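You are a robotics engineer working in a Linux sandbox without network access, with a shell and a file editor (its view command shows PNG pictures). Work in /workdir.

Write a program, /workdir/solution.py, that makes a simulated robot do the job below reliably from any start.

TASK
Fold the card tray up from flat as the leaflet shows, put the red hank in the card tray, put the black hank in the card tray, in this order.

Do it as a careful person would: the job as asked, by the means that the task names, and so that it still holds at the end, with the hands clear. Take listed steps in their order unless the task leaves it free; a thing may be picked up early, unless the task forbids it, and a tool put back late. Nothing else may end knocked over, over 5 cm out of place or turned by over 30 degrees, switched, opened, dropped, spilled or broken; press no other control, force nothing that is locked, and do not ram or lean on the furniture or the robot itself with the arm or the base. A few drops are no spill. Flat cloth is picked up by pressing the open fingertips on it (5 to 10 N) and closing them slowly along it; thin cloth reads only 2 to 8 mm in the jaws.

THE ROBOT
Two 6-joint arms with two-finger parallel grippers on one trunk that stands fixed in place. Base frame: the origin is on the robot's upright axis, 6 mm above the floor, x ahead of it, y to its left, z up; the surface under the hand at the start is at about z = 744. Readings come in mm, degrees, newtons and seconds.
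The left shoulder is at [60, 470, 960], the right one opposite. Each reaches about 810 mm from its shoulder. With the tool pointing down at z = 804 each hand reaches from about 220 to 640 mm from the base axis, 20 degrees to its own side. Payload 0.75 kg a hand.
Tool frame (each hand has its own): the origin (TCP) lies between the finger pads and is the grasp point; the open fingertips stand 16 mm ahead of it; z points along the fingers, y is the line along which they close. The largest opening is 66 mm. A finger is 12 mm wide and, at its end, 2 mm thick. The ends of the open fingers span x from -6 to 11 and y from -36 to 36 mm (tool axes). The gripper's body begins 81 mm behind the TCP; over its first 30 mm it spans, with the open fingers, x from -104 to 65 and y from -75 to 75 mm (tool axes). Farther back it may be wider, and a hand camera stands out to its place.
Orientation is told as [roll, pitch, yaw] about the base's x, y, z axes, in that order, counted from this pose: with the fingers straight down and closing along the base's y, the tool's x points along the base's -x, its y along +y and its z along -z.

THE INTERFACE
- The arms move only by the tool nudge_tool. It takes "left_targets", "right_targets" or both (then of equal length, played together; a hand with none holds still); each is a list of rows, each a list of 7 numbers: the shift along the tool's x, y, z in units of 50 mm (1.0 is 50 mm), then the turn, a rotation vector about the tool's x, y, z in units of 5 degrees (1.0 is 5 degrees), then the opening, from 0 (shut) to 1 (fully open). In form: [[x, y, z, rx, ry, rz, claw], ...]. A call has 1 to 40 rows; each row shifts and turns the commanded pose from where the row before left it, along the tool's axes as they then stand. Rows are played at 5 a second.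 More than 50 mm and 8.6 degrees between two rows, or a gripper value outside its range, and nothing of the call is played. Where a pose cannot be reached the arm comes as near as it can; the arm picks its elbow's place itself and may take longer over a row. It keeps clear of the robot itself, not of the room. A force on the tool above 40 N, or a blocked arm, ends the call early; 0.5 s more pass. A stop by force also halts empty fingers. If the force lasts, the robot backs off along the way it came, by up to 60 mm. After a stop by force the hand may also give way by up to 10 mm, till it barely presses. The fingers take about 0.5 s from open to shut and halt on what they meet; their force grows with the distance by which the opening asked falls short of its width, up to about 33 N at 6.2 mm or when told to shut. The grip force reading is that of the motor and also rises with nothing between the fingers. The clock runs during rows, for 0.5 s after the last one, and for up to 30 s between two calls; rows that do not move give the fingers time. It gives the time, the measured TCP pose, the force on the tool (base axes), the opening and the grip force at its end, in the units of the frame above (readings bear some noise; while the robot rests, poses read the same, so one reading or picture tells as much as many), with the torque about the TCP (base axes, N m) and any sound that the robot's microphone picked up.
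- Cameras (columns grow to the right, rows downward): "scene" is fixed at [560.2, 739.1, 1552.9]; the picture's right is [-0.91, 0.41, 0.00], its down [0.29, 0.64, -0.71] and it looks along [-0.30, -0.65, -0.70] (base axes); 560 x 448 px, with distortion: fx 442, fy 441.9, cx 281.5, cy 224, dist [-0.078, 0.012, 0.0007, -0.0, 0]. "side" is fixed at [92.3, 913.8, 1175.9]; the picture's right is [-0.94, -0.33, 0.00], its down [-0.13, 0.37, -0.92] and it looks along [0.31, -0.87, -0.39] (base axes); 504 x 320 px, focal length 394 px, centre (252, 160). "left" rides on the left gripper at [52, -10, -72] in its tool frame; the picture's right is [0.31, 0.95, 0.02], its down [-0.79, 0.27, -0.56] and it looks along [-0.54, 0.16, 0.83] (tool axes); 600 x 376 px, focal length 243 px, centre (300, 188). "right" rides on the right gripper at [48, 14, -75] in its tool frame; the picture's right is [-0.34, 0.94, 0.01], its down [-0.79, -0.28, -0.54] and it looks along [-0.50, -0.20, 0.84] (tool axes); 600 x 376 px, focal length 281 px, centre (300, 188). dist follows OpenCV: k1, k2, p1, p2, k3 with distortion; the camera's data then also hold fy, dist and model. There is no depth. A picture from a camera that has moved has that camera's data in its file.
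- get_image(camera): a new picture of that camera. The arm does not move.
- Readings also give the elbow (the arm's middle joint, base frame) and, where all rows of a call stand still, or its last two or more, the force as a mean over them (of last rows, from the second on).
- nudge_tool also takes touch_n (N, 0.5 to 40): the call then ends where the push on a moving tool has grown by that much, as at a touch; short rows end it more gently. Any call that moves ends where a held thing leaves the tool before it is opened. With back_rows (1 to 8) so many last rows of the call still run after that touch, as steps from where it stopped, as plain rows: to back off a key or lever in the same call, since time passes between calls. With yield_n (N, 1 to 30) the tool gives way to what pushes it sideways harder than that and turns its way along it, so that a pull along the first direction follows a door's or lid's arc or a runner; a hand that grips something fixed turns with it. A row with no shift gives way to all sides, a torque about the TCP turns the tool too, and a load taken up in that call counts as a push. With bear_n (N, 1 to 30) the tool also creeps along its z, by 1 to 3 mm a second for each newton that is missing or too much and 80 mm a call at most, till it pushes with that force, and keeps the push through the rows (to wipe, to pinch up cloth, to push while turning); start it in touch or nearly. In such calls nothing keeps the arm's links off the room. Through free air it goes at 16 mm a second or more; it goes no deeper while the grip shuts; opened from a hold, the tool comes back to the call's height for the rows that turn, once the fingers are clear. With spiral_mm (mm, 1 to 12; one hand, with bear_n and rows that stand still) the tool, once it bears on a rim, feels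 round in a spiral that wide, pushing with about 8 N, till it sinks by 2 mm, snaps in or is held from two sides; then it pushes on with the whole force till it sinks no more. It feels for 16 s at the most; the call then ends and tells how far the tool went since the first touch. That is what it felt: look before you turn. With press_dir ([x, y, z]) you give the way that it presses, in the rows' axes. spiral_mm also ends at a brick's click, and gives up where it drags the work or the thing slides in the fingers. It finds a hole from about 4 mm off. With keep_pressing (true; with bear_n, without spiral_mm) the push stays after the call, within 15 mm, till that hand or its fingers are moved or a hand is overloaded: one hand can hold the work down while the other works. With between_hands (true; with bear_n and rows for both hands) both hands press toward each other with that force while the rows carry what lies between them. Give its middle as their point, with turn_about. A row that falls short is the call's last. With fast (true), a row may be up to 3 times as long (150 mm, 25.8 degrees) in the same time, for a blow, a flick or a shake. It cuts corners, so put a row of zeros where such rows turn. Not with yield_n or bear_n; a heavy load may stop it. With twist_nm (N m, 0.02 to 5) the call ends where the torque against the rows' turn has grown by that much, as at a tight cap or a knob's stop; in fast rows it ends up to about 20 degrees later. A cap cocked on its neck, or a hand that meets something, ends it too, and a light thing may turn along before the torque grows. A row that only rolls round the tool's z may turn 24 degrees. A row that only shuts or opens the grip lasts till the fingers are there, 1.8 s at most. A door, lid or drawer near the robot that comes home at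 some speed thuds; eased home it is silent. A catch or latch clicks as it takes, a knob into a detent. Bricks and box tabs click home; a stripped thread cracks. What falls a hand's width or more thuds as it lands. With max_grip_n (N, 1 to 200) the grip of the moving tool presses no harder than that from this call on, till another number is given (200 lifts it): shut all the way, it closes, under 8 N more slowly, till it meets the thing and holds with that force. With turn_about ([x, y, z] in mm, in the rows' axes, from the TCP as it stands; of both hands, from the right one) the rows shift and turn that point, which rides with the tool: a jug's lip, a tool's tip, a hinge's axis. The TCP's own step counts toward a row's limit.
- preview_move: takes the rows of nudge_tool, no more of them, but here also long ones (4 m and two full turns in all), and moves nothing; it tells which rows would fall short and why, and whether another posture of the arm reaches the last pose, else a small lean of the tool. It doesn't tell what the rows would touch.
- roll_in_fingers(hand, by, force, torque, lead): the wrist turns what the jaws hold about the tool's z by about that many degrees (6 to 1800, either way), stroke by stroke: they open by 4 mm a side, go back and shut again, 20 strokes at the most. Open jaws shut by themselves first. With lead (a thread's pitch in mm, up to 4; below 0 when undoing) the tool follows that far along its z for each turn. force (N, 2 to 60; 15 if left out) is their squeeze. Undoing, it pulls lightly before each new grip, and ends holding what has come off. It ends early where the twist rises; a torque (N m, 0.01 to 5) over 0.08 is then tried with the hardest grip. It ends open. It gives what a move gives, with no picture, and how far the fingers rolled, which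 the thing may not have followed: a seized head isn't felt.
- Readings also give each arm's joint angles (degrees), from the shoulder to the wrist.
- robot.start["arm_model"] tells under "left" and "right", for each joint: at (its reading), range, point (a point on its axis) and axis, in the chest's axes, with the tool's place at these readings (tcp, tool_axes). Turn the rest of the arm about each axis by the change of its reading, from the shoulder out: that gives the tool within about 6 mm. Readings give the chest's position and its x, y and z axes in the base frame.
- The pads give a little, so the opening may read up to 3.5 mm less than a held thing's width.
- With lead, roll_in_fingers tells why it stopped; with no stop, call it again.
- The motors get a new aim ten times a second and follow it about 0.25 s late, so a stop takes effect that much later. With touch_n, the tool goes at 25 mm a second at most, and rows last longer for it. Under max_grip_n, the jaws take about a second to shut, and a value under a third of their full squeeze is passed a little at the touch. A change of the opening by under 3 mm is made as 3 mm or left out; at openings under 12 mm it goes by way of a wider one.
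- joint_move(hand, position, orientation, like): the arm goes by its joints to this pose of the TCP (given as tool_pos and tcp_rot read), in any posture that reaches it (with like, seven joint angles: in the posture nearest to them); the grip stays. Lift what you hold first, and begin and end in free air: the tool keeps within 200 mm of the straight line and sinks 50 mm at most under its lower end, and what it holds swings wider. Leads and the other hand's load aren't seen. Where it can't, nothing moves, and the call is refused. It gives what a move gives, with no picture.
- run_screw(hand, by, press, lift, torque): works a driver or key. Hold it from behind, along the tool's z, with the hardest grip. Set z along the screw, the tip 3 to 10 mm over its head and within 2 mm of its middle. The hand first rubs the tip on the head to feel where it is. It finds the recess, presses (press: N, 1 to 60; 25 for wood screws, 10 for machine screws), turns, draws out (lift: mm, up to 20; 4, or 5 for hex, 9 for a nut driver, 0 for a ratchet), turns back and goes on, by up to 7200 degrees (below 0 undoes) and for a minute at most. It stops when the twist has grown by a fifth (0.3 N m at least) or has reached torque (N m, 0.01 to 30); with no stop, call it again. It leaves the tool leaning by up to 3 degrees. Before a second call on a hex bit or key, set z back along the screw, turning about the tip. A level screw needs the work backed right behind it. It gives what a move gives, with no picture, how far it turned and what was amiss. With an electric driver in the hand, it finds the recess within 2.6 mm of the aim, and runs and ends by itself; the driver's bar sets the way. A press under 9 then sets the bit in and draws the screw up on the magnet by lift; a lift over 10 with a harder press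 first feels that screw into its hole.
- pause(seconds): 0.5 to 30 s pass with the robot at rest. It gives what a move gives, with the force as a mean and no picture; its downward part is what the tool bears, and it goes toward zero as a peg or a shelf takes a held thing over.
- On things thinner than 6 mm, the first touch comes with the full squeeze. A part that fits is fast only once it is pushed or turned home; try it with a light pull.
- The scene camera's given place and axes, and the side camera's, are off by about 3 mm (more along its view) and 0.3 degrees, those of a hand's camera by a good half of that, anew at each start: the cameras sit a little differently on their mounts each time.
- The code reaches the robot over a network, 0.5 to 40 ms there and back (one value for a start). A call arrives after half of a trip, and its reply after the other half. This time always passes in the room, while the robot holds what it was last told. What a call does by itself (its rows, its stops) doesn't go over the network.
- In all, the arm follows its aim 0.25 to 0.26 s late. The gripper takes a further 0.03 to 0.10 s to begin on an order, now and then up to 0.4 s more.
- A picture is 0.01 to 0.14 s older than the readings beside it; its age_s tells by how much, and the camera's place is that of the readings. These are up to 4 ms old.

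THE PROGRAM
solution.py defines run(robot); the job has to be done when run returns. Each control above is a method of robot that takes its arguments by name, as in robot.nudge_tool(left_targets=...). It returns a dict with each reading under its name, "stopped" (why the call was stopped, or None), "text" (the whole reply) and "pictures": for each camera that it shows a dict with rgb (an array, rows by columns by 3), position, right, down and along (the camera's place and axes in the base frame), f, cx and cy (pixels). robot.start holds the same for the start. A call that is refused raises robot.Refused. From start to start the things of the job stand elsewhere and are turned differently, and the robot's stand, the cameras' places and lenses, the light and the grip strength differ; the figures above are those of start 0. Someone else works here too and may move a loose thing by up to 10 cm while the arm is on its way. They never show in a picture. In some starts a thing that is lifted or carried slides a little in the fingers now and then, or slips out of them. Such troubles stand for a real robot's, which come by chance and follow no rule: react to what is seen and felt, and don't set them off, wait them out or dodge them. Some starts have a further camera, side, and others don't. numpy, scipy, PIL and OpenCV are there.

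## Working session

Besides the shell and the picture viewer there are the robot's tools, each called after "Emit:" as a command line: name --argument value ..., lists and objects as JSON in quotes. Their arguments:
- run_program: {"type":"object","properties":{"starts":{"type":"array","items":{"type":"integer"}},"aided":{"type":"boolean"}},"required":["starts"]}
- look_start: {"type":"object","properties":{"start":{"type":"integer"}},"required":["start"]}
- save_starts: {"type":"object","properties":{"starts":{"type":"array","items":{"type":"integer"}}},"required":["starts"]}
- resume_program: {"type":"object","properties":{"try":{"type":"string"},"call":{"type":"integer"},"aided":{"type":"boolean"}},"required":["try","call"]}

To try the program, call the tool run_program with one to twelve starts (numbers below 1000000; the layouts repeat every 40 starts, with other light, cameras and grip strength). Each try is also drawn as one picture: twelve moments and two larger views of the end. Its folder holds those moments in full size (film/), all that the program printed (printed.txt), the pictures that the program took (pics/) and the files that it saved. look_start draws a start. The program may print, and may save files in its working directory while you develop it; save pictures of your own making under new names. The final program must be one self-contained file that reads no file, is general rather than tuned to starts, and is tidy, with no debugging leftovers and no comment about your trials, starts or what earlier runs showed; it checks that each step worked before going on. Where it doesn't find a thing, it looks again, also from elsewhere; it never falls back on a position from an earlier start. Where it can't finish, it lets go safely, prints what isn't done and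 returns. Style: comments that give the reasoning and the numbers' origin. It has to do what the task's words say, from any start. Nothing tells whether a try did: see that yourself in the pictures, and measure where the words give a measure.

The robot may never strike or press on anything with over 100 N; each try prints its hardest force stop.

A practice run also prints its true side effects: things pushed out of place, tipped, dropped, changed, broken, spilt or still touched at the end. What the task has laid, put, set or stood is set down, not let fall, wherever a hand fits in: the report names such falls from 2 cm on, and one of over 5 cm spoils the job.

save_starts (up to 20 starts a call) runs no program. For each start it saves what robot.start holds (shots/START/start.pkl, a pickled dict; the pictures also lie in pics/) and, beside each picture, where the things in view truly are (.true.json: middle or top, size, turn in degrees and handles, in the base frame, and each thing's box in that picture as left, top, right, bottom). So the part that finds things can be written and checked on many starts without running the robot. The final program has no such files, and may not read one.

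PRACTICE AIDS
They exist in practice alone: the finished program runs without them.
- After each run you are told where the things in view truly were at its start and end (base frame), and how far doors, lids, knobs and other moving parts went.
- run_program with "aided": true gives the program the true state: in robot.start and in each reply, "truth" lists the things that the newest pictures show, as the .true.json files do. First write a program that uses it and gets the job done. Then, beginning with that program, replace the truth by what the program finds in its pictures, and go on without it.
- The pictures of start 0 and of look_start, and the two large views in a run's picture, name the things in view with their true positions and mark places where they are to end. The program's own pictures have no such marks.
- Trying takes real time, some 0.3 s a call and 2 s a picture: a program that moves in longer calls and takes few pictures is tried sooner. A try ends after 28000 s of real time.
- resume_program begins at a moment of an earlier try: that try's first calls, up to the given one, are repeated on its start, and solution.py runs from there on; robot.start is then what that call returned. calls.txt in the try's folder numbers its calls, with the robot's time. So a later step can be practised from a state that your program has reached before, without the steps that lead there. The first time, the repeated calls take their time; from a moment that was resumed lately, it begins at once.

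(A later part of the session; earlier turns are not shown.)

```bash
cd /workdir && cat src/e_look.py src/f_poses.py src/g_plan.py
```

```text
# ---------------------------------------------------------------- looking

GOOD_FIT = 0.75  # the share of the outline that has to match


class Eyes(Hands):
    """Keeps x, the estimate of tray, cameras and arms, up to date."""

    def __init__(self, robot):
        super().__init__(robot)
        self.palettes = {}
        self.fixed = [name for name in ('scene', 'side') if name in robot.start['pictures']]
        for name, picture in robot.start['pictures'].items():
            Shot(name, picture, robot.start, self.palettes)
        self.x[PLACE + TABLE + SIZE] = 400, 0, 0, 747, 215, 145, 57
        self.drift = np.zeros(UNKNOWNS)  # how far each unknown may change between two looks
        self.drift[PLACE] = 30, 30, 10
        self.unsure = []  # creases that a hand has worked since the last look
        self.hanks = {}
        self.footprint = None

    def shoot(self, *names):
        return [Shot(name, self.robot.get_image(camera=name)['pictures'][name], self.reply, self.palettes)
                for name in names]

    def park(self, *hands):
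        """High and wide, out of the fixed cameras' view of the table's middle."""
        self.travel({hand: (vec(300, 430 * SIDE[hand], 1030), leaning(-30 * SIDE[hand]), FULL_GAP)
                     for hand in hands or SIDE}, self.x[3] + 140)

    def survey(self):
        """Find the blank, and calibrate cameras and arms on its outline."""
        spread = np.zeros(UNKNOWNS)
        spread[PLACE + TABLE + SIZE] = 50, 50, 20, 8, 20, 12, 5
        for name in self.fixed:  # the errors of mounts and joints are as the robot's description gives them
            spread[MOUNT[name]] = 3, 3, 6, 0.35, 0.35, 0.35
        self.park()
        shots = self.shoot(*self.fixed)
        guess = find_tray(shots[:1], self.x, np.arange(-88, 90, 4) - self.x[2], (0.92, 1, 1.08))
        matchers = [(match_outline, shot) for shot in shots]
        x = refine(guess, guess, spread, matchers, (10, 6, 3))[0]
        for hand, end in SIDE.items():
            # Views that differ in every joint tell the joints' errors apart.
            for spin, lean_x, lean_y, aim, height in ((90, 10, 10, (-30, 150), 130), (135, 5, 25, (20, 80), 130),
                                                      (90, 5, 42, (0, 90), 100), (90, 0, 20, (-30, -20), 110),
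                                                      (45, 15, 25, (0, 20), 170), (0, 10, 15, (-90, 30), 130)):
                R = leaning(-end * spin, lean_x, -end * lean_y)
                tip = to_base(x, aim[0], end * aim[1], 0) + R[:, 2] * height / R[2, 2]
                tip[:2] = np.clip(tip[:2], (290, -400), (400, 400))
                while inverse(hand, *placed(tip, R, 0)[:2])[1] < 15:
                    tip[1] += 10 * end
                self.travel({hand: placed(tip, R, FULL_GAP)}, x[3] + 80)
                matchers.append((match_outline, *self.shoot(hand)))
            matchers += [(match_fingers, shot) for _, shot in matchers[-2:]]
            spread[MOUNT[hand] + ZERO[hand]] = 1.5, 2, 2.5, 0.17, 0.17, 0.17, 1.5, 0.6, 0.6, 3, 2, 2
            self.park(hand)
        shots = self.shoot(*self.fixed)
        if refine(x, x, self.drift / 100, [(match_outline, shot) for shot in shots], (2,))[1] < GOOD_FIT:
            raise Failed('the blank was not found, or it was moved meanwhile')
        x, fit = refine(x, guess, spread, matchers, (40, 25, 15, 8, 5, 3, 3))
        if fit < GOOD_FIT:
            raise Failed('the pictures of the blank do not agree')
        self.x, self.footprint = x, corner_table(folded(x))[0][:, :2]
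        shots += self.shoot(*SIDE)
        for colour in ('red', 'black'):
            self.spot(colour, shots)

    def expect(self, crease, angle):
        """A hand works this crease: the next look tries all its angles, and favours this one."""
        self.x[crease], self.drift[crease] = angle, 4
        self.unsure.append(crease)

    def look(self):
        """Find the tray's place and its creases' angles anew. Gives how far it has moved."""
        # A hank in the fingers fills that hand's picture.
        shots = self.shoot(*self.fixed, *(hand for hand in SIDE if not self.carries(hand)))
        x, fit = self.fitted(shots, self.x)
        if fit < GOOD_FIT:
            found = find_tray(shots[:len(self.fixed)], self.x, range(-48, 49, 4))
            x, fit = max((x, fit), self.fitted(shots, found), key=lambda result: result[1])
        if fit < GOOD_FIT - 0.15:
            raise Failed('the tray could not be made out')
        moved = np.linalg.norm((x - self.x)[PLACE] * (1, 1, 2))
        self.x, self.unsure = x, []
        return moved

    def fitted(self, shots, x):
        matchers, expected = [(match_outline, shot) for shot in shots], x
        x = refine(x, x, self.drift * (np.arange(UNKNOWNS) < 3), matchers, (14, 7))[0]
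        for crease in sorted(set(self.unsure)) * min(2, len(set(self.unsure))):
            trials = np.tile(x, (32, 1))
            trials[:, crease] = np.arange(-8, 120, 4)
            x = max(trials, key=lambda trial: agreement(shots, trial) - 2 * abs(trial - expected)[crease])
        return refine(x, x, self.drift, matchers, (9, 5, 4))

    def spot(self, colour, shots):
        """Note where a hank lies, by the picture that most others agree with. Tells whether it was seen."""
        found = [hank for hank in (find_hank(shot, self.x, colour) for shot in reversed(shots)) if hank]
        if found:
            self.hanks[colour] = max(found, key=lambda a: sum(np.linalg.norm(a[0] - b[0]) < 30 for b in found))
        return bool(found)


# ---------------------------------------------------------------- where the hands go
# `end` also names the hand on that side. Each hand leans toward its own shoulder, for reach and to leave the
# other one room. A finger flares by 19 degrees along the tool's x and by 25 on its outer face.

def on_tray(x, tip, R, gap=0.0, finger=0):
    return placed(to_base(x, tip), rot_z(x[2]) @ R, gap, finger)


def outward(side, angle):
    """The way from a long wall's crease to its free edge (tray axes)."""
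    return vec(side * cos(angle), 0, sin(angle))


def standing_by(x, end):
    tip = vec(np.clip(x[0] - 40, 320, 400), x[1] + end * 200, x[3] + 120)
    return placed(tip, leaning(0, 0, -end * 25), FULL_GAP)


def holding(x, end, across, along, lean=25):
    return on_tray(x, (across, along, 6), leaning(0, 0, -end * lean))


def prising(x, end, side, along, off=0.0, up=0.0):
    """The outer finger's lowest corner at the foot of a long wall's edge; the other finger is 14 mm up."""
    _, width, height = x[SIZE]
    R = leaning(end * 90, -12 * side, -end * 26)
    tip = side * (width / 2 + height * cos(x[WALL[side]]) + off), along, up + 4.8 * abs(R[2, 0])
    return on_tray(x, tip, R, FULL_GAP, -end * side)


def sweeping(x, end, side, along, angle, off=0.0):
    """The outer finger behind a long wall, reaching far enough past its edge for the wall to lag a little."""
    _, width, height = x[SIZE]
    edge = vec(side * (width / 2 + off), along, CARD / 2) + height * outward(side, angle)
    past = np.interp(angle, (20, 35, 70, 95), (14, 19, 19, 13))
    tip = edge - past * outward(side, max(angle, 78)) + CARD / 2 * outward(side, angle - 90)
    return on_tray(x, tip, leaning(end * 90, -5 * side, -end * 22), np.interp(angle, (30, 60), (FULL_GAP, 50)),
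                   -end * side)


def pinching(x, end, side, gap=0.0, depth=25.0, roll=0.0):
    """The fingers astride a standing long wall, with the tray rolled up about its opposite edge."""
    _, width, height = x[SIZE]
    tilt, rolled, pivot = rot_y(side * (90 - x[WALL[side]])), rot_y(-side * roll), vec(-side * width / 2, 0, 0)
    tip = vec(side * width / 2, end * 35, CARD / 2) + tilt @ UP * (height - depth)
    return on_tray(x, pivot + rolled @ (tip - pivot), rolled @ tilt @ leaning(-end * 90, 0, -end * 20), gap)


def straddling(x, end, side, angle, gap, up=14.0):
    """The fingers astride an ear, far enough out that their flare clears the long wall."""
    length, width, _ = x[SIZE]
    tilt = rot_y(side * np.interp(angle, (0, 45, 120), (7, 6, 0)))
    tip = tilt @ vec(-side * sin(angle) * 0.35 * width, end * cos(angle) * 0.35 * width, up)
    return on_tray(x, vec(side * width / 2, end * (length / 2 - PLY), 0) + tip,
                   tilt @ leaning(side * end * (angle - 90)), gap)


def wedging(x, end, side, under, angle):
    """The lower finger's tip under an end flap, `under` mm in from its hem."""
    length, width, height = x[SIZE]
    radius = 2 * height + PLY - under
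    tip = side * np.interp(angle, (10, 50), (45, 30)), end * (length / 2 + radius * cos(angle)), radius * sin(angle)
    return on_tray(x, tip, leaning(0, 0, -end * 45), FULL_GAP, end)


def righting(x, end, side, off):
    """The outer finger beside a standing long wall."""
    _, width, height = x[SIZE]
    tip = side * (width / 2 + CARD / 2 + off), end * 45, height - 12
    return on_tray(x, tip, leaning(end * 90, 0, -end * 15), 30, -end * side)


TUCK_AT = 10  # across the tray; the holding hand is off the middle the other way, so that the grippers pass


def tucking(x, end, outer, bent, along=42.0, pinched=False):
    """The leading finger on an inner wall, `along` mm from its crease, with that wall `bent` from upright.

    When pinched, the trailing finger backs the outer wall, which sets the lean and the opening.
    """
    length, _, height = x[SIZE]

    def way(angle):  # in from the end's crease, and up
        return vec(-cos(angle), sin(angle))

    lead = (vec(0, CARD / 2) + height * way(outer) + 2 * PLY * way((outer + 90 + bent) / 2)
            + along * way(90 + bent) + 2 * way(bent))
    span = lead - min(height - 14, lead[1]) * way(outer) - CARD / 2 * way(outer - 90) if pinched else 60 * way(150)
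    R = leaning(0, 0, -end * np.degrees(np.arctan2(span[1], span[0])))
    return on_tray(x, (TUCK_AT, end * (length / 2 - lead[0]), lead[1]), R, np.linalg.norm(span), -end)


def squeezing(x, end, up, gap):
    """The fingers astride a doubled end wall, the trailing one against its outside."""
    return on_tray(x, (TUCK_AT, end * (x[SIZE[0]] / 2 - max(PLY, (gap - CARD) / 2)), up), DOWNWARD, gap)


def floor_hold(x, end):
    """Where a hand holds the floor as near its own end as its flare allows: across, along, lean."""
    length, width, height = x[SIZE]
    return 40 - width / 2, end * (length / 2 - 13 - 0.87 * height), 20


def flap_hold(x, end):
    return 0, end * (x[SIZE[0]] / 2 + 35), 20


def laying(x, end, side, gap):
    """A hank beside a long wall. Leaning toward that wall lets the finger's outer face go down along it."""
    across = side * min(gap / 2 + 6, x[SIZE[1]] / 2 - gap / 2 - 17)
    return on_tray(x, (across, 0, 12), leaning(-end * 90, side * 17, -end * 8), gap)


def grasping(x, end, hank, spin, lean):
    """The open fingers on either side of a hank's waist, leaning toward the shoulder."""
    middle, heading = hank
    R = leaning(heading + spin, *lean * unit(middle - shoulder(HAND_AT[end])[:2]))
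    return lifted(placed(vec(*middle, x[3]), R, FULL_GAP), x[3] + 5)


# ---------------------------------------------------------------- finding room
# A step's needs are the poses at its extremes, as (end, pose). The shoulders are so far apart, and the robot's
# platform so near, that the tray often has to be drawn to another place for a step.

BEST_PLACE = vec(390, 0, 0)  # both arms reach all of the tray there


def wall_needs(x, side, end, along):
    """Prising `along` mm from the middle, toward the working hand."""
    return [(-end, holding(x, -end, -25 * side, end * (along - 32))), (end, prising(x, end, side, end * along, 14)),
            (end, sweeping(x, end, side, end * along, 25, 10)), (end, sweeping(x, end, side, end * along, 140))]


def ear_needs(x, end):
    return [(-end, holding(x, -end, *flap_hold(x, -end)))] + [
        (end, straddling(x, end, side, angle, 40)) for side in SIGNS for angle in (0, 145)]


def flap_needs(x, end, side):
    return [(-end, pinching(x, -end, side, 44)), (end, wedging(x, end, side, -15, 4)),
            (end, wedging(x, end, side, 22, 90))]


def tuck_needs(x, end):
    return [(-end, holding(x, -end, *floor_hold(x, -end))), (end, tucking(x, end, 40, -45)),
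            (end, squeezing(x, end, 20, 30))] + [(end, righting(x, end, side, 15)) for side in SIGNS]


def hank_needs(x, end, side):
    return [(end, laying(x, end, side, 48))]


def reach_needs(x):
    return [need for end in SIGNS for need in ear_needs(x, end) + tuck_needs(x, end)]


def stacked(places):
    turns = Rotation.from_euler('z', places[:, 2:], degrees=True).as_matrix()
    return turns, places * (1, 1, 0)


def off_hanks(points, hanks):
    """How far points are from the nearest hank, seen from above. A hank is about 130 by 48 mm."""
    distance = np.full(points.shape[:-1], 1e3)
    for middle, angle in hanks:
        d, axis = points[..., :2] - middle, vec(cos(angle), sin(angle))
        distance = np.minimum(distance, np.linalg.norm(d - np.clip(d @ axis, -42, 42)[..., None] * axis, axis=-1) - 25)
    return distance


def room(x, needs, places, hanks):
    """The least clearance (mm) that a step would have, for each of the tray's places."""
    origin = x.copy()
    origin[PLACE] = 0
    turns, shifts = stacked(places)
    least = np.full(len(places), 1e3)
    for end, (p, R, gap) in needs(origin):
        # Fingertip, finger, rail, the two cameras and the wrist.
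        half = [(3, gap / 2 + 3, 16), (20, gap / 2 + 17, -18), (-16, gap / 2 + 17, -18), (30, gap / 2 + 29, -54),
                (-30, gap / 2 + 29, -54), (20, 75, -81), (-20, 75, -81), (20, 75, -110), (-20, 75, -110),
                (80, 25, -65), (80, 25, -110), (-104, 25, -96), (-104, 25, -140)]
        body = np.r_[half, np.array(half) * (1, -1, 1)] @ R.T + p
        body = body @ turns.transpose(0, 2, 1) + shifts[:, None]
        platform = np.maximum(body[..., 0] - PLATFORM_FRONT, body[..., 2] - PLATFORM_TOP) - 5
        hank = np.maximum(off_hanks(body, hanks), 3 * (body[..., 2] - x[3] - 28))
        reach = to_spare(HAND_AT[end], turns @ p + shifts + 50 * UP, turns @ R) - 6
        least = np.min([least, reach, platform.min(1), hank.min(1)], 0)
    return least


def free_places(x, footprint, hanks):
    """Places for the tray, its present one first, and a cost for each in the units of `room`.

    The table is sure to be there only between where the blank and the hanks lay, so the floor stays within
    that. Behind the blank stands the leaflet, so it costs much to go farther from the robot than the blank did.
    """
    steps = np.meshgrid(np.arange(-120, 121, 8), np.arange(-168, 169, 14), np.arange(-40, 41, 4))
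    places = x[PLACE] + np.r_[np.zeros((1, 3)), np.stack(steps, -1).reshape(-1, 3)]
    origin = x.copy()
    origin[PLACE] = 0
    turns, shifts = stacked(places)
    corners = (corner_table(folded(origin))[0] @ turns.transpose(0, 2, 1) + shifts[:, None])[..., :2]

    def beyond(points, known, angles):
        ways = np.array([cos(angles), sin(angles)])
        return ((points @ ways).max(1) - (known @ ways).max(0)).max(1)

    behind = beyond(corners, footprint, np.arange(-40, 41, 10))
    overhang = beyond(corners[:, :4], np.vstack([footprint] + [middle for middle, _ in hanks]), np.arange(0, 360, 2))
    edges = np.concatenate([corners, (corners + np.roll(corners, 1, 1)) / 2], 1)
    free = (overhang < -5) & (behind < 70) & (off_hanks(edges, hanks).min(1) > 10)
    free[0] = True
    cost = 0.15 * np.maximum(behind - 20, 0) + 0.03 * np.linalg.norm((places - BEST_PLACE) * (1, 1, 3), axis=1)
    return places[free], cost[free]
```

```bash
cd /workdir && cat src/h_fold.py
```

```text
# ---------------------------------------------------------------- folding
# A crease that is held for some seconds keeps about 0.6 of its angle, and none goes past 140 degrees. So walls
# and ears are overbent to 140 and then stand at nearly 85 by themselves.

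WALL_UP, EAR_IN, FLAP_UP = 68, 58, 28  # the least angles at which the next step works
HOLD_FORCE = 22  # with it the tray withstands a push of about 11 N


class Folder(Eyes):
    """Folds the tray as the leaflet shows: long walls, ears, end flaps up, end flaps over and in."""

    def __init__(self, robot):
        super().__init__(robot)
        self.locked = set()  # the ends whose tabs have clicked home

    def level(self):
        """The height at which the fingertips clear the tray."""
        height = self.x[SIZE[2]] * (2 if set(self.unsure) & set(OUTER.values()) else 1)
        return max(self.x[3] + height, corner_table(folded(self.x))[0][:, 2].max()) + 20

    def go(self, end, pose, rows, step, **options):
        """Move a hand through the poses that a pose function gives for each row of arguments."""
        self.move({HAND_AT[end]: [pose(self.x, end, *row) for row in rows]}, step, **options)

    def stand_by(self, *ends):
        self.travel({HAND_AT[end]: standing_by(self.x, end) for end in ends}, self.level())

    def approach(self, end, pose, *row):
        """Hover over a pose and look from there: someone may have moved the tray meanwhile."""
        self.travel({HAND_AT[end]: pose(self.x, end, *row)}, self.level())
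        if self.look() > 25:
            raise Failed('the tray has moved')

    def make_room(self, needs, options):
        """Choose how to do a step, the earlier option the rather, and draw the tray to where there is room for it."""
        hanks = list(self.hanks.values())
        places, cost = free_places(self.x, self.footprint, hanks)
        grips = [(end, side) for side in SIGNS for end in SIGNS if self.x[WALL[side]] > WALL_UP]

        def worth(needs):  # 4 mm of room are needed, and up to 15 are welcome
            mm = room(self.x, needs, places, hanks)
            return np.minimum(mm - 4, 0) + 0.2 * np.minimum(mm, 15)

        ways = np.array([worth(lambda x: needs(x, *option)) - 0.05 * k for k, option in enumerate(options)])
        best = 0
        if grips:
            handles = np.array([worth(lambda x: [(end, pinching(x, end, side, 44))]) for end, side in grips])
            handles = np.minimum(handles, handles[:, :1])
            score = ways.max(0) + 0.25 * worth(reach_needs) * (len(self.locked) < 2) - cost
            score[1:] += np.minimum(handles.max(0), 0)[1:] - 3
            best = score.argmax()
            if best:
                self.draw(*grips[handles[:, best].argmax()], places[best])
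        return options[ways[:, best].argmax()]

    def pinch(self, end, side):
        self.go(end, pinching, [(side, 44, -15), (side, 44, 10), (side, 20)] + [(side, 0)] * 4, 10)
        if not 0.8 < self.opening(HAND_AT[end]) < 6:
            raise Failed('the long wall is not between the fingers')

    def unpinch(self, end, side):
        self.ease(HAND_AT[end])
        self.go(end, pinching, [(side, 30), (side, 30), (side, 40, -20)], 10)

    def draw(self, end, side, place):
        """Draw the tray over the table by a standing wall."""
        self.stand_by(-end)
        self.approach(end, pinching, side, 44)
        self.pinch(end, side)
        self.x[PLACE] = place
        self.go(end, pinching, [(side, 0)], 8)
        self.unpinch(end, side)
        self.stand_by(end)
        self.look()

    def holds(self, hand):
        return hand + '_still pressing with' in self.reply and self.force(hand)[2] > HOLD_FORCE / 2

    def hold(self, end, across, along, lean=25, brace=0.0):
        """Press the card down with shut fingers, and lean against a coming push with `brace` N across the tray."""
        hand = HAND_AT[end]
        if self.holds(hand) and np.linalg.norm(to_tray(self.x, self.tip(hand)) - (across, along, 0)) < 20:
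            return
        if end * (along - to_tray(self.x, self.tip(HAND_AT[-end]))[1]) < 130 or self.holds(HAND_AT[-end]):
            self.stand_by(-end)
        self.approach(end, holding, across, along, lean)
        self.go(end, holding, [(across, along, lean)], 12)
        way = self.give(hand) @ -UP
        self.bear(hand, -HOLD_FORCE * UP, way, 0 * UP, 8)
        self.bear(hand, -HOLD_FORCE * UP, way, self.sideways(hand, rot_z(self.x[2])[:, 0] * brace), 8,
                  keep_pressing=True)
        if not self.holds(hand) or to_tray(self.x, self.tip(hand))[2] > 12:
            raise Failed('the tray is not held down')

    def raise_wall(self, *sides):
        side, end, along = self.make_room(
            wall_needs, [(side, end, along) for side in sides for along in (45, 70, 20, -5, -30) for end in SIGNS])
        for tries in range(7):
            if self.x[WALL[side]] < 20 or self.unsure:
                self.hold(-end, -25 * side, end * (along - 32), brace=7 * side)
                self.approach(end, prising, side, end * along, 14)
            if self.x[WALL[side]] >= 20:  # a fingertip fits behind the edge
                break
            self.prise(end, side, end * along)
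        else:
            raise Failed('the edge of the long wall would not lift')
        self.hold(-end, -10 * side, end * (along - 75), brace=3 * side)
        self.sweep(end, side, end * along)
        self.stand_by(end)
        self.look()

    def prise(self, end, side, along):
        """Lift a wall's edge by friction: push it toward its crease, and carry it up along its arc.

        A finger cannot get under card that lies flat. The first lift breaks the stiff crease; the wall then
        rests at some degrees, and the next lift has a better hold and goes higher.
        """
        hand, finger, height, start = HAND_AT[end], -end * side, self.x[SIZE[2]], max(0, self.x[WALL[side]])
        push, goal = (10, 24) if start < 4 else (6, 50)

        def way(angle):
            return rot_z(self.x[2]) @ outward(side, angle)

        def press(angle, by, rows):
            # The robot keeps up the push in the arm's upright plane; `sideways` sees to the rest.
            force = -(push - 2) * way(angle)
            force -= self.across(hand) * (force @ self.across(hand))
            self.bear(hand, force, force, by, rows)

        self.go(end, prising, [(side, along, 14, 8)], 12)
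        self.go(end, prising, [(side, along, 6, 0), (side, along, 0, -1)], 4)
        edge = self.tip(hand, finger)
        self.expect(WALL[side], start)
        self.shift(hand, self.give(hand) @ (-2 * UP - 2 * way(0)), 4)
        self.shift(hand, self.sideways(hand, -push * way(0)), 6)
        press(0, 0 * UP, 4)
        crease, angle = self.tip(hand, finger) - height * way(start), start
        for k in range(12 if (edge - self.tip(hand, finger)) @ way(0) < 15 else 0):
            # Some 3.5 N bend the crease, and the first 5 mm of a rise are lost in the joints' friction.
            load = self.sideways(hand, 3.5 * way(angle + 94) - push * way(angle + 4))
            press(angle + 4, 8 * way(angle + 94) + 5 * UP * (k == 0) + load, 5)
            arm = self.tip(hand, finger) - crease
            angle = np.degrees(np.arctan2(arm[2], arm @ way(0)))
            if arm @ way(angle) < 0.9 * height:  # slipped over the edge
                break
            if angle > goal:
                self.wait(4)
                self.expect(WALL[side], 0.55 * angle)
                self.shift(hand, self.sideways(hand, 0 * UP) + 12 * way(0) - 5 * UP, 12)
                break
        self.move({hand: [shifted(self.pose(hand), 12 * way(angle) + 5 * UP)]}, 5)

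    def sweep(self, end, side, along):
        """Overbend a long wall whose edge is off the table."""
        start = min(self.x[WALL[side]], 80)
        self.approach(end, sweeping, side, along, start, 10)
        self.go(end, sweeping, [(side, along, start, 10)], 12)
        self.go(end, sweeping, [(side, along, start), (side, along, start + 12)], 6)
        self.expect(WALL[side], 83)
        for ear in (EAR[side, -1], EAR[side, 1]):
            self.x[ear], self.drift[ear] = -6, 4  # they meet the flaps, and are bent back a little
        for angle in (*np.arange(start + 26, 110, 17), 120, 135, 141, 142):
            self.go(end, sweeping, [(side, along, angle)], 5, firm=True)
        self.wait(8)
        self.go(end, sweeping, [(side, along, 110), (side, along, 80, 8)], 8)

    def turn_ear(self, end, side):
        """Turn an ear in between the fingers. Merely pushed, it would fold its wall instead."""
        hand, height = HAND_AT[end], self.x[SIZE[2]]
        self.make_room(ear_needs, [(end,)])
        self.hold(-end, *flap_hold(self.x, -end))
        start = np.clip(self.x[EAR[side, end]], 0, 90)
        self.approach(end, straddling, side, start, 48)
        self.expect(EAR[side, end], start)
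        self.go(end, straddling, [(side, start, 48, height + 15), (side, start, 48, height - 10), (side, start, 20)]
                + [(side, angle, 6) for angle in start + np.arange(0, 46, 15)], 10)
        self.go(end, straddling, [(side, angle, 6) for angle in np.linspace(start + 45, 120, 6)[1:]], 10)
        self.go(end, straddling, [(side, 135, 6)], 8)
        self.go(end, straddling, [(side, 142, 0)] * 3, 8)
        if self.opening(hand) > 0.8:
            self.expect(EAR[side, end], 82)
            self.wait(5)
        self.go(end, straddling, [(side, 140, 14), (side, 135, 14), (side, 120, 18), (side, 100, 24), (side, 85, 30),
                                  (side, 85, 30, height + 25), (side, 85, FULL_GAP, height + 50)], 12)
        self.look()

    def raise_flap(self, end):
        """One hand rolls the tray up by a long wall, so that a finger of the other gets under the flap's hem."""
        hand, other = HAND_AT[end], HAND_AT[-end]
        side = self.make_room(flap_needs, [(end, side) for side in SIGNS])[1]
        self.travel({hand: wedging(self.x, end, side, -15, 4)}, self.level())
        self.approach(-end, pinching, side, 44)
        self.pinch(-end, side)
        self.go(end, wedging, [(side, -15, 4)], 12)
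        self.x[WALL[side]] = 86
        self.expect(OUTER[end], 40)
        self.go(-end, pinching, [(side, 0, 25, roll) for roll in (0, 8, 16)], 8)
        self.go(end, wedging, [(side, 16, 5)], 8)
        self.go(-end, pinching, [(side, 0, 25, roll) for roll in (8, 0)], 8)
        self.shift(other, self.give(other) @ UP * -16, 5)
        self.go(end, wedging, [(side, 22, angle) for angle in range(12, 93, 10)], 8)
        self.wait(5)
        self.go(end, wedging, [(side, 22, 70), (side, 22, 55), (side, 22, 42), (side, -25, 42)], 10)
        self.unpinch(-end, side)
        self.stand_by(end)
        self.look()

    def close_end(self, end):
        """Stand the flap up, roll its inner wall over the ears, and squeeze till the tabs click into the floor."""
        hand, height = HAND_AT[end], self.x[SIZE[2]]
        self.make_room(tuck_needs, [(end,)])
        self.hold(-end, *floor_hold(self.x, -end))
        for side in SIGNS:
            # The ear of a wall that leans out by over 10 degrees sticks up, and jams the inner wall.
            if self.x[WALL[side]] < 85 and not self.locked:
                self.approach(end, righting, side, 22)
                self.go(end, righting, [(side, 12 + height * cos(self.x[WALL[side]]))], 12)
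                self.go(end, righting, [(side, 0)], 5)
                self.go(end, righting, [(side, 0)] * 2, 5, firm=True)
                self.wait(2)
                self.go(end, righting, [(side, 14)], 5)
        outer, folded_by = self.x[OUTER[end]], self.x[TOP[end]] + self.x[INNER[end]]
        entry = outer - 14, outer - 104 + folded_by, height + 8
        self.approach(end, tucking, *entry)
        self.go(end, tucking, [entry], 12)
        for crease in (OUTER[end], TOP[end], INNER[end]):
            self.expect(crease, 50)
        self.go(end, tucking, [(a, a - 85) for a in np.linspace(outer + 3, 88, 4)] + [(91, 20), (91, 45)], 10)
        self.go(end, tucking, [(89, 65, 41)], 6)
        self.clicks = 0
        # The finger slides toward the crease as it pushes, so that the ears are pressed down, not inward.
        for row in ((85, 80, 38), (85, 95, 34), (85, 110, 30), (86, 125, 28), (88, 145, 30), (89, 150, height - 12)):
            self.go(end, tucking, [(*row, True)], 6)
            if np.linalg.norm(self.force(hand)) > 28:
                raise Failed('the inner wall jams')
        # The tabs scrape over the floor for the last 20 degrees, and only slide if the fingers rise meanwhile.
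        for row in ((20, 24), (22, 19), (24, 14), (25, 10), (25, 0), (25, 0)):
            self.go(end, squeezing, [row], 1)
        for up in (25, 21, 17, 13):  # a light grip, stroking down, draws the tabs into their slots
            if self.clicks < 2:
                self.go(end, squeezing, [(up, 0)], 1, max_grip_n=8)
        self.ease(hand)
        self.open(hand, 18)
        self.go(end, squeezing, [(25, 18), (height + 20, 24)], 8)
        if self.clicks:
            for crease in (OUTER[end], TOP[end], INNER[end]):
                self.expect(crease, 90)
        self.stand_by(end)
        self.look()
        if self.x[OUTER[end]] > 80 and self.x[TOP[end]] + self.x[INNER[end]] > 160:
            self.locked.add(end)
            creases = [OUTER[end], TOP[end], INNER[end], EAR[-1, end], EAR[1, end], *WALL.values()]
            self.x[creases], self.drift[creases] = 89, 0
```

```bash
cd /workdir && cat src/i_pack.py; cat mk.py dev/trace.py o.sh ed.py dev/x15.py
```

```text
# ---------------------------------------------------------------- the whole job

class Packer(Folder):
    """Folds the tray and lays the hanks in it."""

    def __init__(self, robot):
        super().__init__(robot)
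        self.packed = {}  # colour -> where that hank lies in the tray (tray axes)

    def seek(self, colour):
        """Find a hank: with the hands out of the way, then from close over each part of the table."""
        self.park()
        if self.spot(colour, self.shoot(*self.fixed, *SIDE)):
            return
        for x, y, spin in ((330, 250, 0), (450, 420, 90), (330, 480, 0), (380, 60, 90)):
            for hand, end in SIDE.items():
                self.travel({hand: placed(vec(x, end * y, self.x[3] + 190), leaning(-end * spin), FULL_GAP)},
                            self.level())
                seen = self.spot(colour, self.shoot(hand))
                self.park(hand)
                if seen:
                    return
        raise Failed(f'the {colour} hank is nowhere to be seen')

    def in_tray(self, colour):
        """Note a hank as packed if it was last seen inside the walls."""
        place = to_tray(self.x, vec(*self.hanks[colour][0], 0))
        if abs(place[0]) < self.x[SIZE[1]] / 2 - 15 and abs(place[1]) < self.x[SIZE[0]] / 2 - 25:
            self.packed[colour] = place
            del self.hanks[colour]
        return colour in self.packed

    def pack(self, colour):
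        self.seek(colour)
        self.look()
        if self.in_tray(colour):
            return
        end = 1 if self.hanks[colour][0][1] > 0 else -1
        hand = HAND_AT[end]
        sides = [-1 if place[0] > 0 else 1 for place in self.packed.values()] or [1, -1]
        side = self.make_room(hank_needs, [(end, side) for side in sides])[1]
        self.pick(end, colour)
        width = self.opening(hand)
        self.travel({hand: laying(self.x, end, side, width)[:2] + (0,)}, self.level(), carrying=True)
        if self.look() > 8:
            self.travel({hand: laying(self.x, end, side, width)[:2] + (0,)}, self.level(), carrying=True)
        goal = laying(self.x, end, side, width)[:2] + (0,)
        self.move({hand: [shifted(goal, 28 * UP)]}, 10, carrying=True)
        for touch in (6, 10):  # the first touch may be no more than a brush against the wall
            if self.pose(hand)[0][2] > goal[0][2] + 6:
                self.move({hand: [goal]}, 5, carrying=True, touch_n=touch)
        self.open(hand, width + 12)
        self.back_out(hand)
        self.travel({hand: on_tray(self.x, (0, 0, 150), leaning(-end * 90, 0, -end * 8), FULL_GAP)}, self.level())
        self.look()
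        if not (self.spot(colour, self.shoot(hand)) and self.in_tray(colour)):
            raise Failed(f'the {colour} hank is not seen in the tray')

    def pick(self, end, colour):
        hand = HAND_AT[end]

        def grip():
            poses = [grasping(self.x, end, self.hanks[colour], spin, lean) for lean in (0, 10, 20, 30) for spin in (0, 180)]
            # Upright if that is in reach, and with the bulkier side of the hand away from the leaflet.
            leaflet = unit(self.footprint.mean(0) + (280, 0) - self.hanks[colour][0])
            return max(poses, key=lambda pose: min(15, room(self.x, lambda x: [(end, pose)], np.zeros((1, 3)), [])[0])
                       - 100 * pose[1][2, 2] + pose[1][:2, 0] @ leaflet)

        for _ in range(3):
            before, pose = self.hanks[colour][0], grip()
            self.travel({hand: shifted(pose, 30 * pose[1][:, 0])}, self.x[3] + 135)  # the camera looks backward
            if not self.spot(colour, self.shoot(hand)):
                raise Failed(f'the {colour} hank is not where it was seen')
            if np.linalg.norm(self.hanks[colour][0] - before) < 20:
                break
        self.travel({hand: grip()}, self.x[3] + 45)
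        self.move({hand: [grip()]}, 6, touch_n=8)
        self.open(hand, 0)
        if not 25 < self.opening(hand) < 60 or self.tip(hand)[2] > self.x[3] + 22:
            self.open(hand, FULL_GAP)
            raise Failed(f'the {colour} hank is not between the fingers')

    def back_out(self, hand):
        """Out along the fingers: they taper, so that way they catch on nothing."""
        pose = self.pose(hand)
        rise = np.clip(self.level() - self.tip(hand)[2], 0, 60)
        self.move({hand: [shifted(pose, pose[1][:, 2] * rise / min(pose[1][2, 2], -0.7))]}, 10)

    def let_go(self):
        """After a mishap: stop pushing, set down what is carried, and take the hands off the work."""
        for hand in sorted(SIDE, key=self.holds):
            with suppress(Failed, self.robot.Refused):
                self.ease(hand)
                if self.carries(hand):
                    drop = self.tip(hand)[2] - self.x[3] - 6
                    self.move({hand: [shifted(self.pose(hand), -drop * UP)]}, 5, touch_n=8)
                if self.opening(hand) > self.gap[hand] + 0.8:
                    self.open(hand, self.opening(hand) + 14)
                self.back_out(hand)
            with suppress(Failed, self.robot.Refused):
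                self.stand_by(SIDE[hand])

    def to_do(self):
        """The steps that are left, by what was last seen, in the leaflet's and the task's order."""
        x, steps = self.x, []
        if self.footprint is None:
            steps.append(('find the blank', self.survey, ()))
        flat = [side for side in SIGNS if x[WALL[side]] < WALL_UP]
        if flat:
            begun = [side for side in flat if x[WALL[side]] > 4]
            steps.append((f'raise {len(flat)} long wall(s)', self.raise_wall, begun or flat))
        ends = [end for end in (1, -1) if end not in self.locked]
        steps += [(f'turn in the {HAND_AT[end]} {name} ear', self.turn_ear, (end, side)) for end in ends
                  for side, name in ((-1, 'front'), (1, 'back')) if x[EAR[side, end]] < EAR_IN and x[OUTER[end]] < 15]
        steps += [(f'raise the {HAND_AT[end]} flap', self.raise_flap, (end,)) for end in ends if x[OUTER[end]] < FLAP_UP]
        steps += [(f'close the {HAND_AT[end]} end', self.close_end, (end,)) for end in reversed(ends)]
        return steps + [(f'put the {colour} hank in', self.pack, (colour,))
                        for colour in ('red', 'black') if colour not in self.packed]

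    def work(self):
        """Do the first step that is left, over and over. Each ends with a look, so one that failed comes again."""
        tries, upset = Counter(), False
        while self.to_do() and tries[self.to_do()[0][0]] < 5:
            tries[self.to_do()[0][0]] += 1
            try:
                if upset and self.footprint is not None:
                    self.park()
                    self.look()
                upset = False
                _, step, arguments = self.to_do()[0]
                step(*arguments)
            except (Failed, self.robot.Refused) as why:
                print(f'While trying to {self.to_do()[0][0]}: {why}')
                upset = True
                self.let_go()
        if self.to_do():
            self.let_go()
            print('Not done: ' + '; '.join(what for what, _, _ in self.to_do()))
        with suppress(Failed, self.robot.Refused):
            self.park()


def run(robot):
    Packer(robot).work()
"""python mk.py [stop=STEP] [from=RUN:CALL] [x=dev/file.py] [final]"""
import sys,glob,pickle
o=dict(a.split('=') if '=' in a else (a,1) for a in sys.argv[1:])
s=''.join(open(f).read() for f in sorted(glob.glob('/workdir/src/*.py')))
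if 'final' not in o:
    snap,n=None,0
    if 'from' in o:
        r,n=o['from'].split(':'); n=int(n); snap=pickle.load(open(f'/workdir/runs/{r}/snaps.pkl','rb'))[n]
    s+=f"\nN0={n}; STOP={o.get('stop')!r}; SNAP={snap!r}\n"+open('/workdir/dev/trace.py').read()
    if 'x' in o: s+=open(o['x']).read()
compile(s,'s','exec'); open('/workdir/solution.py','w').write(s)

# ======== dev harness (logs only)
import builtins,pickle,time,traceback
np.set_printoptions(precision=0,suppress=True,linewidth=200)
_out=open('out.txt','w'); _t0=time.time()
def print(*a): builtins.print(*a,file=_out,flush=True)
def I(v): return '['+' '.join(f'{a:.0f}' for a in np.ravel(v))+']'
SH={'front wall':('F',7),'back wall':('B',8),'left front ear':('lf',10),'left back ear':('lb',12),'right front ear':('rf',9),'right back ear':('rb',11),'left outer wall':('Lo',16),'left wall top':('Lt',17),'left inner wall':('Li',18),'right outer wall':('Ro',13),'right wall top':('Rt',14),'right inner wall':('Ri',15)}
class Spy:
    def __init__(s,robot):
        s.robot=robot; s.Refused=robot.Refused; s.start=robot.start; s.T={}; s.log=[]; s.n=N0; s.take(s.start); s.last={}
    def take(s,r):
        for t in r.pop('truth',[]): s.T[t['name']]=t
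        if 'left_tool_pos' in r: s.r={k:v for k,v in r.items() if k not in('pictures','truth','text','arm_model')}
    def __getattr__(s,name):
        def f(**kw):
            r=getattr(s.robot,name)(**kw); s.n+=1; s.take(r)
            if name=='get_image':
                p=dict(r['pictures'][kw['camera']]); p['png']=cv2.imencode('.png',p.pop('rgb'))[1]
                s.log.append(dict(cam=kw['camera'],pic=p,r=s.r,T=dict(s.T),n=s.n,x=s.w.x.copy()))
            else:
                ex=[l for l in r['text'].split('\n') if not l.startswith(('time','left_','right_','chest','left joints','right joints','truth','stops so far')) and 'as much as was asked' not in l]
                if ex: print('   >>',s.n,[e.replace('approached as far as the arm can','')[:150] for e in ex])
            return r
        return f
    def state(s,full=False):
        if 'card tray' not in s.T: return ''
        c=s.T['card tray']; now={v:round(s.T['card tray '+k]['now']) for k,(v,i) in SH.items() if 'card tray '+k in s.T}
        now['|']=f"{c['centre'][0]:.0f},{c['centre'][1]:.0f} y{(c['yaw']+180)%180-90:.0f}"+(f" t{c['tilt']}" if c['tilt'] else '')
        o=' '.join(f'{k}{v}' for k,v in now.items() if (v if full else v!=s.last.get(k,0))); s.last=now
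        return o
class Traced(Packer):
    def note(s,tag,h): print(f' {s.robot.n} {h[0]} {tag}',I(to_tray(s.x,s.tip(h))),'f'+I(s.force(h)@rot_z(s.x[2])),f'g{s.opening(h):.1f}',s.robot.state())
    def go(s,end,pose,rows,step,**k):
        try: Packer.go(s,end,pose,rows,step,**k)
        finally: g=pose(s.x,end,*rows[-1]); s.note(pose.__name__[:5]+I(rows[-1])+' e'+I((s.pose(HAND_AT[end])[0]-g[0])@rot_z(s.x[2])),HAND_AT[end])
    def shift(s,h,by,rows,**k):
        try: Packer.shift(s,h,by,rows,**k)
        finally: s.note('bear' if 'bear_n' in k else 'shift',h)
    def fitted(s,shots,x):
        r=Packer.fitted(s,shots,x); s.fits.append(round(r[1],2)); return r
    def look(s):
        s.fits=[]
        try: return Packer.look(s)
        finally: print(f'look {s.robot.n}',s.fits,I(s.x[:3]),' '.join(f'{v}{s.x[i]:.0f}' for v,i in SH.values() if abs(s.x[i])>.5),' TRUE',s.robot.state(True))
    def spot(s,c,shots):
        r=Packer.spot(s,c,shots); t=s.robot.T.get(c+' hank')
        print('spot',s.robot.n,c,r and (I(s.hanks[c][0]),round(s.hanks[c][1])%180),t and (I(t['centre']),t['yaw']%180,t['tilt'])); return r
    def make_room(s,needs,options):
        r=Packer.make_room(s,needs,options); print('room',needs.__name__,r,I(room(s.x,lambda x:needs(x,*r),s.x[None,PLACE],list(s.hanks.values())))); return r
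def _wrap(name):
    def f(s,*a):
        if name in _TOP: SNAPS[s.robot.n]=pickle.dumps({k:v for k,v in s.__dict__.items() if k not in('robot','reply')})
        print(f"== {name}{I(np.hstack(a)) if a and name not in('pack','pick') else a} call {s.robot.n} t={s.reply['time']:.0f} real={time.time()-_t0:.0f}")
        if name==STOP: raise KeyboardInterrupt
        getattr(Packer,name)(s,*a)
        if name=='survey': print('   ',s.x[:7].round(1).tolist(),s.x[43:].round(1).tolist(),s.robot.T.get('card tray'))
    setattr(Traced,name,f)
_TOP=('survey','raise_wall','turn_ear','raise_flap','close_end','pack'); SNAPS={}
for _n in _TOP+('draw','prise','sweep','pick','let_go'): _wrap(_n)
def run(robot):
    spy=Spy(robot); spy.start.setdefault('pictures',{})
    try:
        w=spy.w=Traced(spy)
        if SNAP: w.__dict__.update(pickle.loads(SNAP))
        experiment(w) if 'experiment' in globals() else w.work()
        print(f"END call {spy.n} t={w.reply['time']:.0f} real={time.time()-_t0:.0f}",spy.state(True))
    except KeyboardInterrupt: pass
    except Exception: print(traceback.format_exc())
    finally: pickle.dump(dict(log=spy.log),open('log.pkl','wb')); pickle.dump(SNAPS,open('snaps.pkl','wb'))
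#!/bin/bash
# o.sh [-v] [run...] : compact log
v=0; [ "$1" = -v ] && { v=1; shift; }
for d in ${@:-$(ls /workdir/runs | tail -1)}; do f=$(ls -d /workdir/runs/$d*)/out.txt
if [ $v = 1 ]; then sed -E 's/^(look [0-9]+ \[[^]]*\] \[[^]]*\]).*\|/\1 |/' $f | cut -c1-150; else grep -v '^ [0-9]' $f | cut -c1-170; fi; done
def rep(f,a,b,n=1):
    p='/workdir/src/'+f if '/' not in f else '/workdir/'+f
    s=open(p).read(); assert s.count(a)>=1,(f,a); assert n==0 or s.count(a)==n,(f,a,s.count(a)); open(p,'w').write(s.replace(a,b))
def cut(f,a,b,new):
    p='/workdir/src/'+f if '/' not in f else '/workdir/'+f
    s=open(p).read(); i=s.index(a); j=s.index(b,i) if b else len(s); open(p,'w').write(s[:i]+new+s[j:])
def experiment(w):
    L,W,H=w.x[SIZE]; w.stand_by(-1)
    top=lambda x,end,z:on_tray(x,(0,end*(L/2-5),z),leaning(-end*90,0,-end*5))
    w.approach(1,top,H+12); w.go(1,top,[(H+12,)],10); w.go(1,top,[(H+5,)],3)
    for F in (5,10,16):
        w.bear('left',-F*UP,w.give('left')@-UP,0*UP,8)
    w.stand_by(1); w.look(); w.wait(5); w.look()
```

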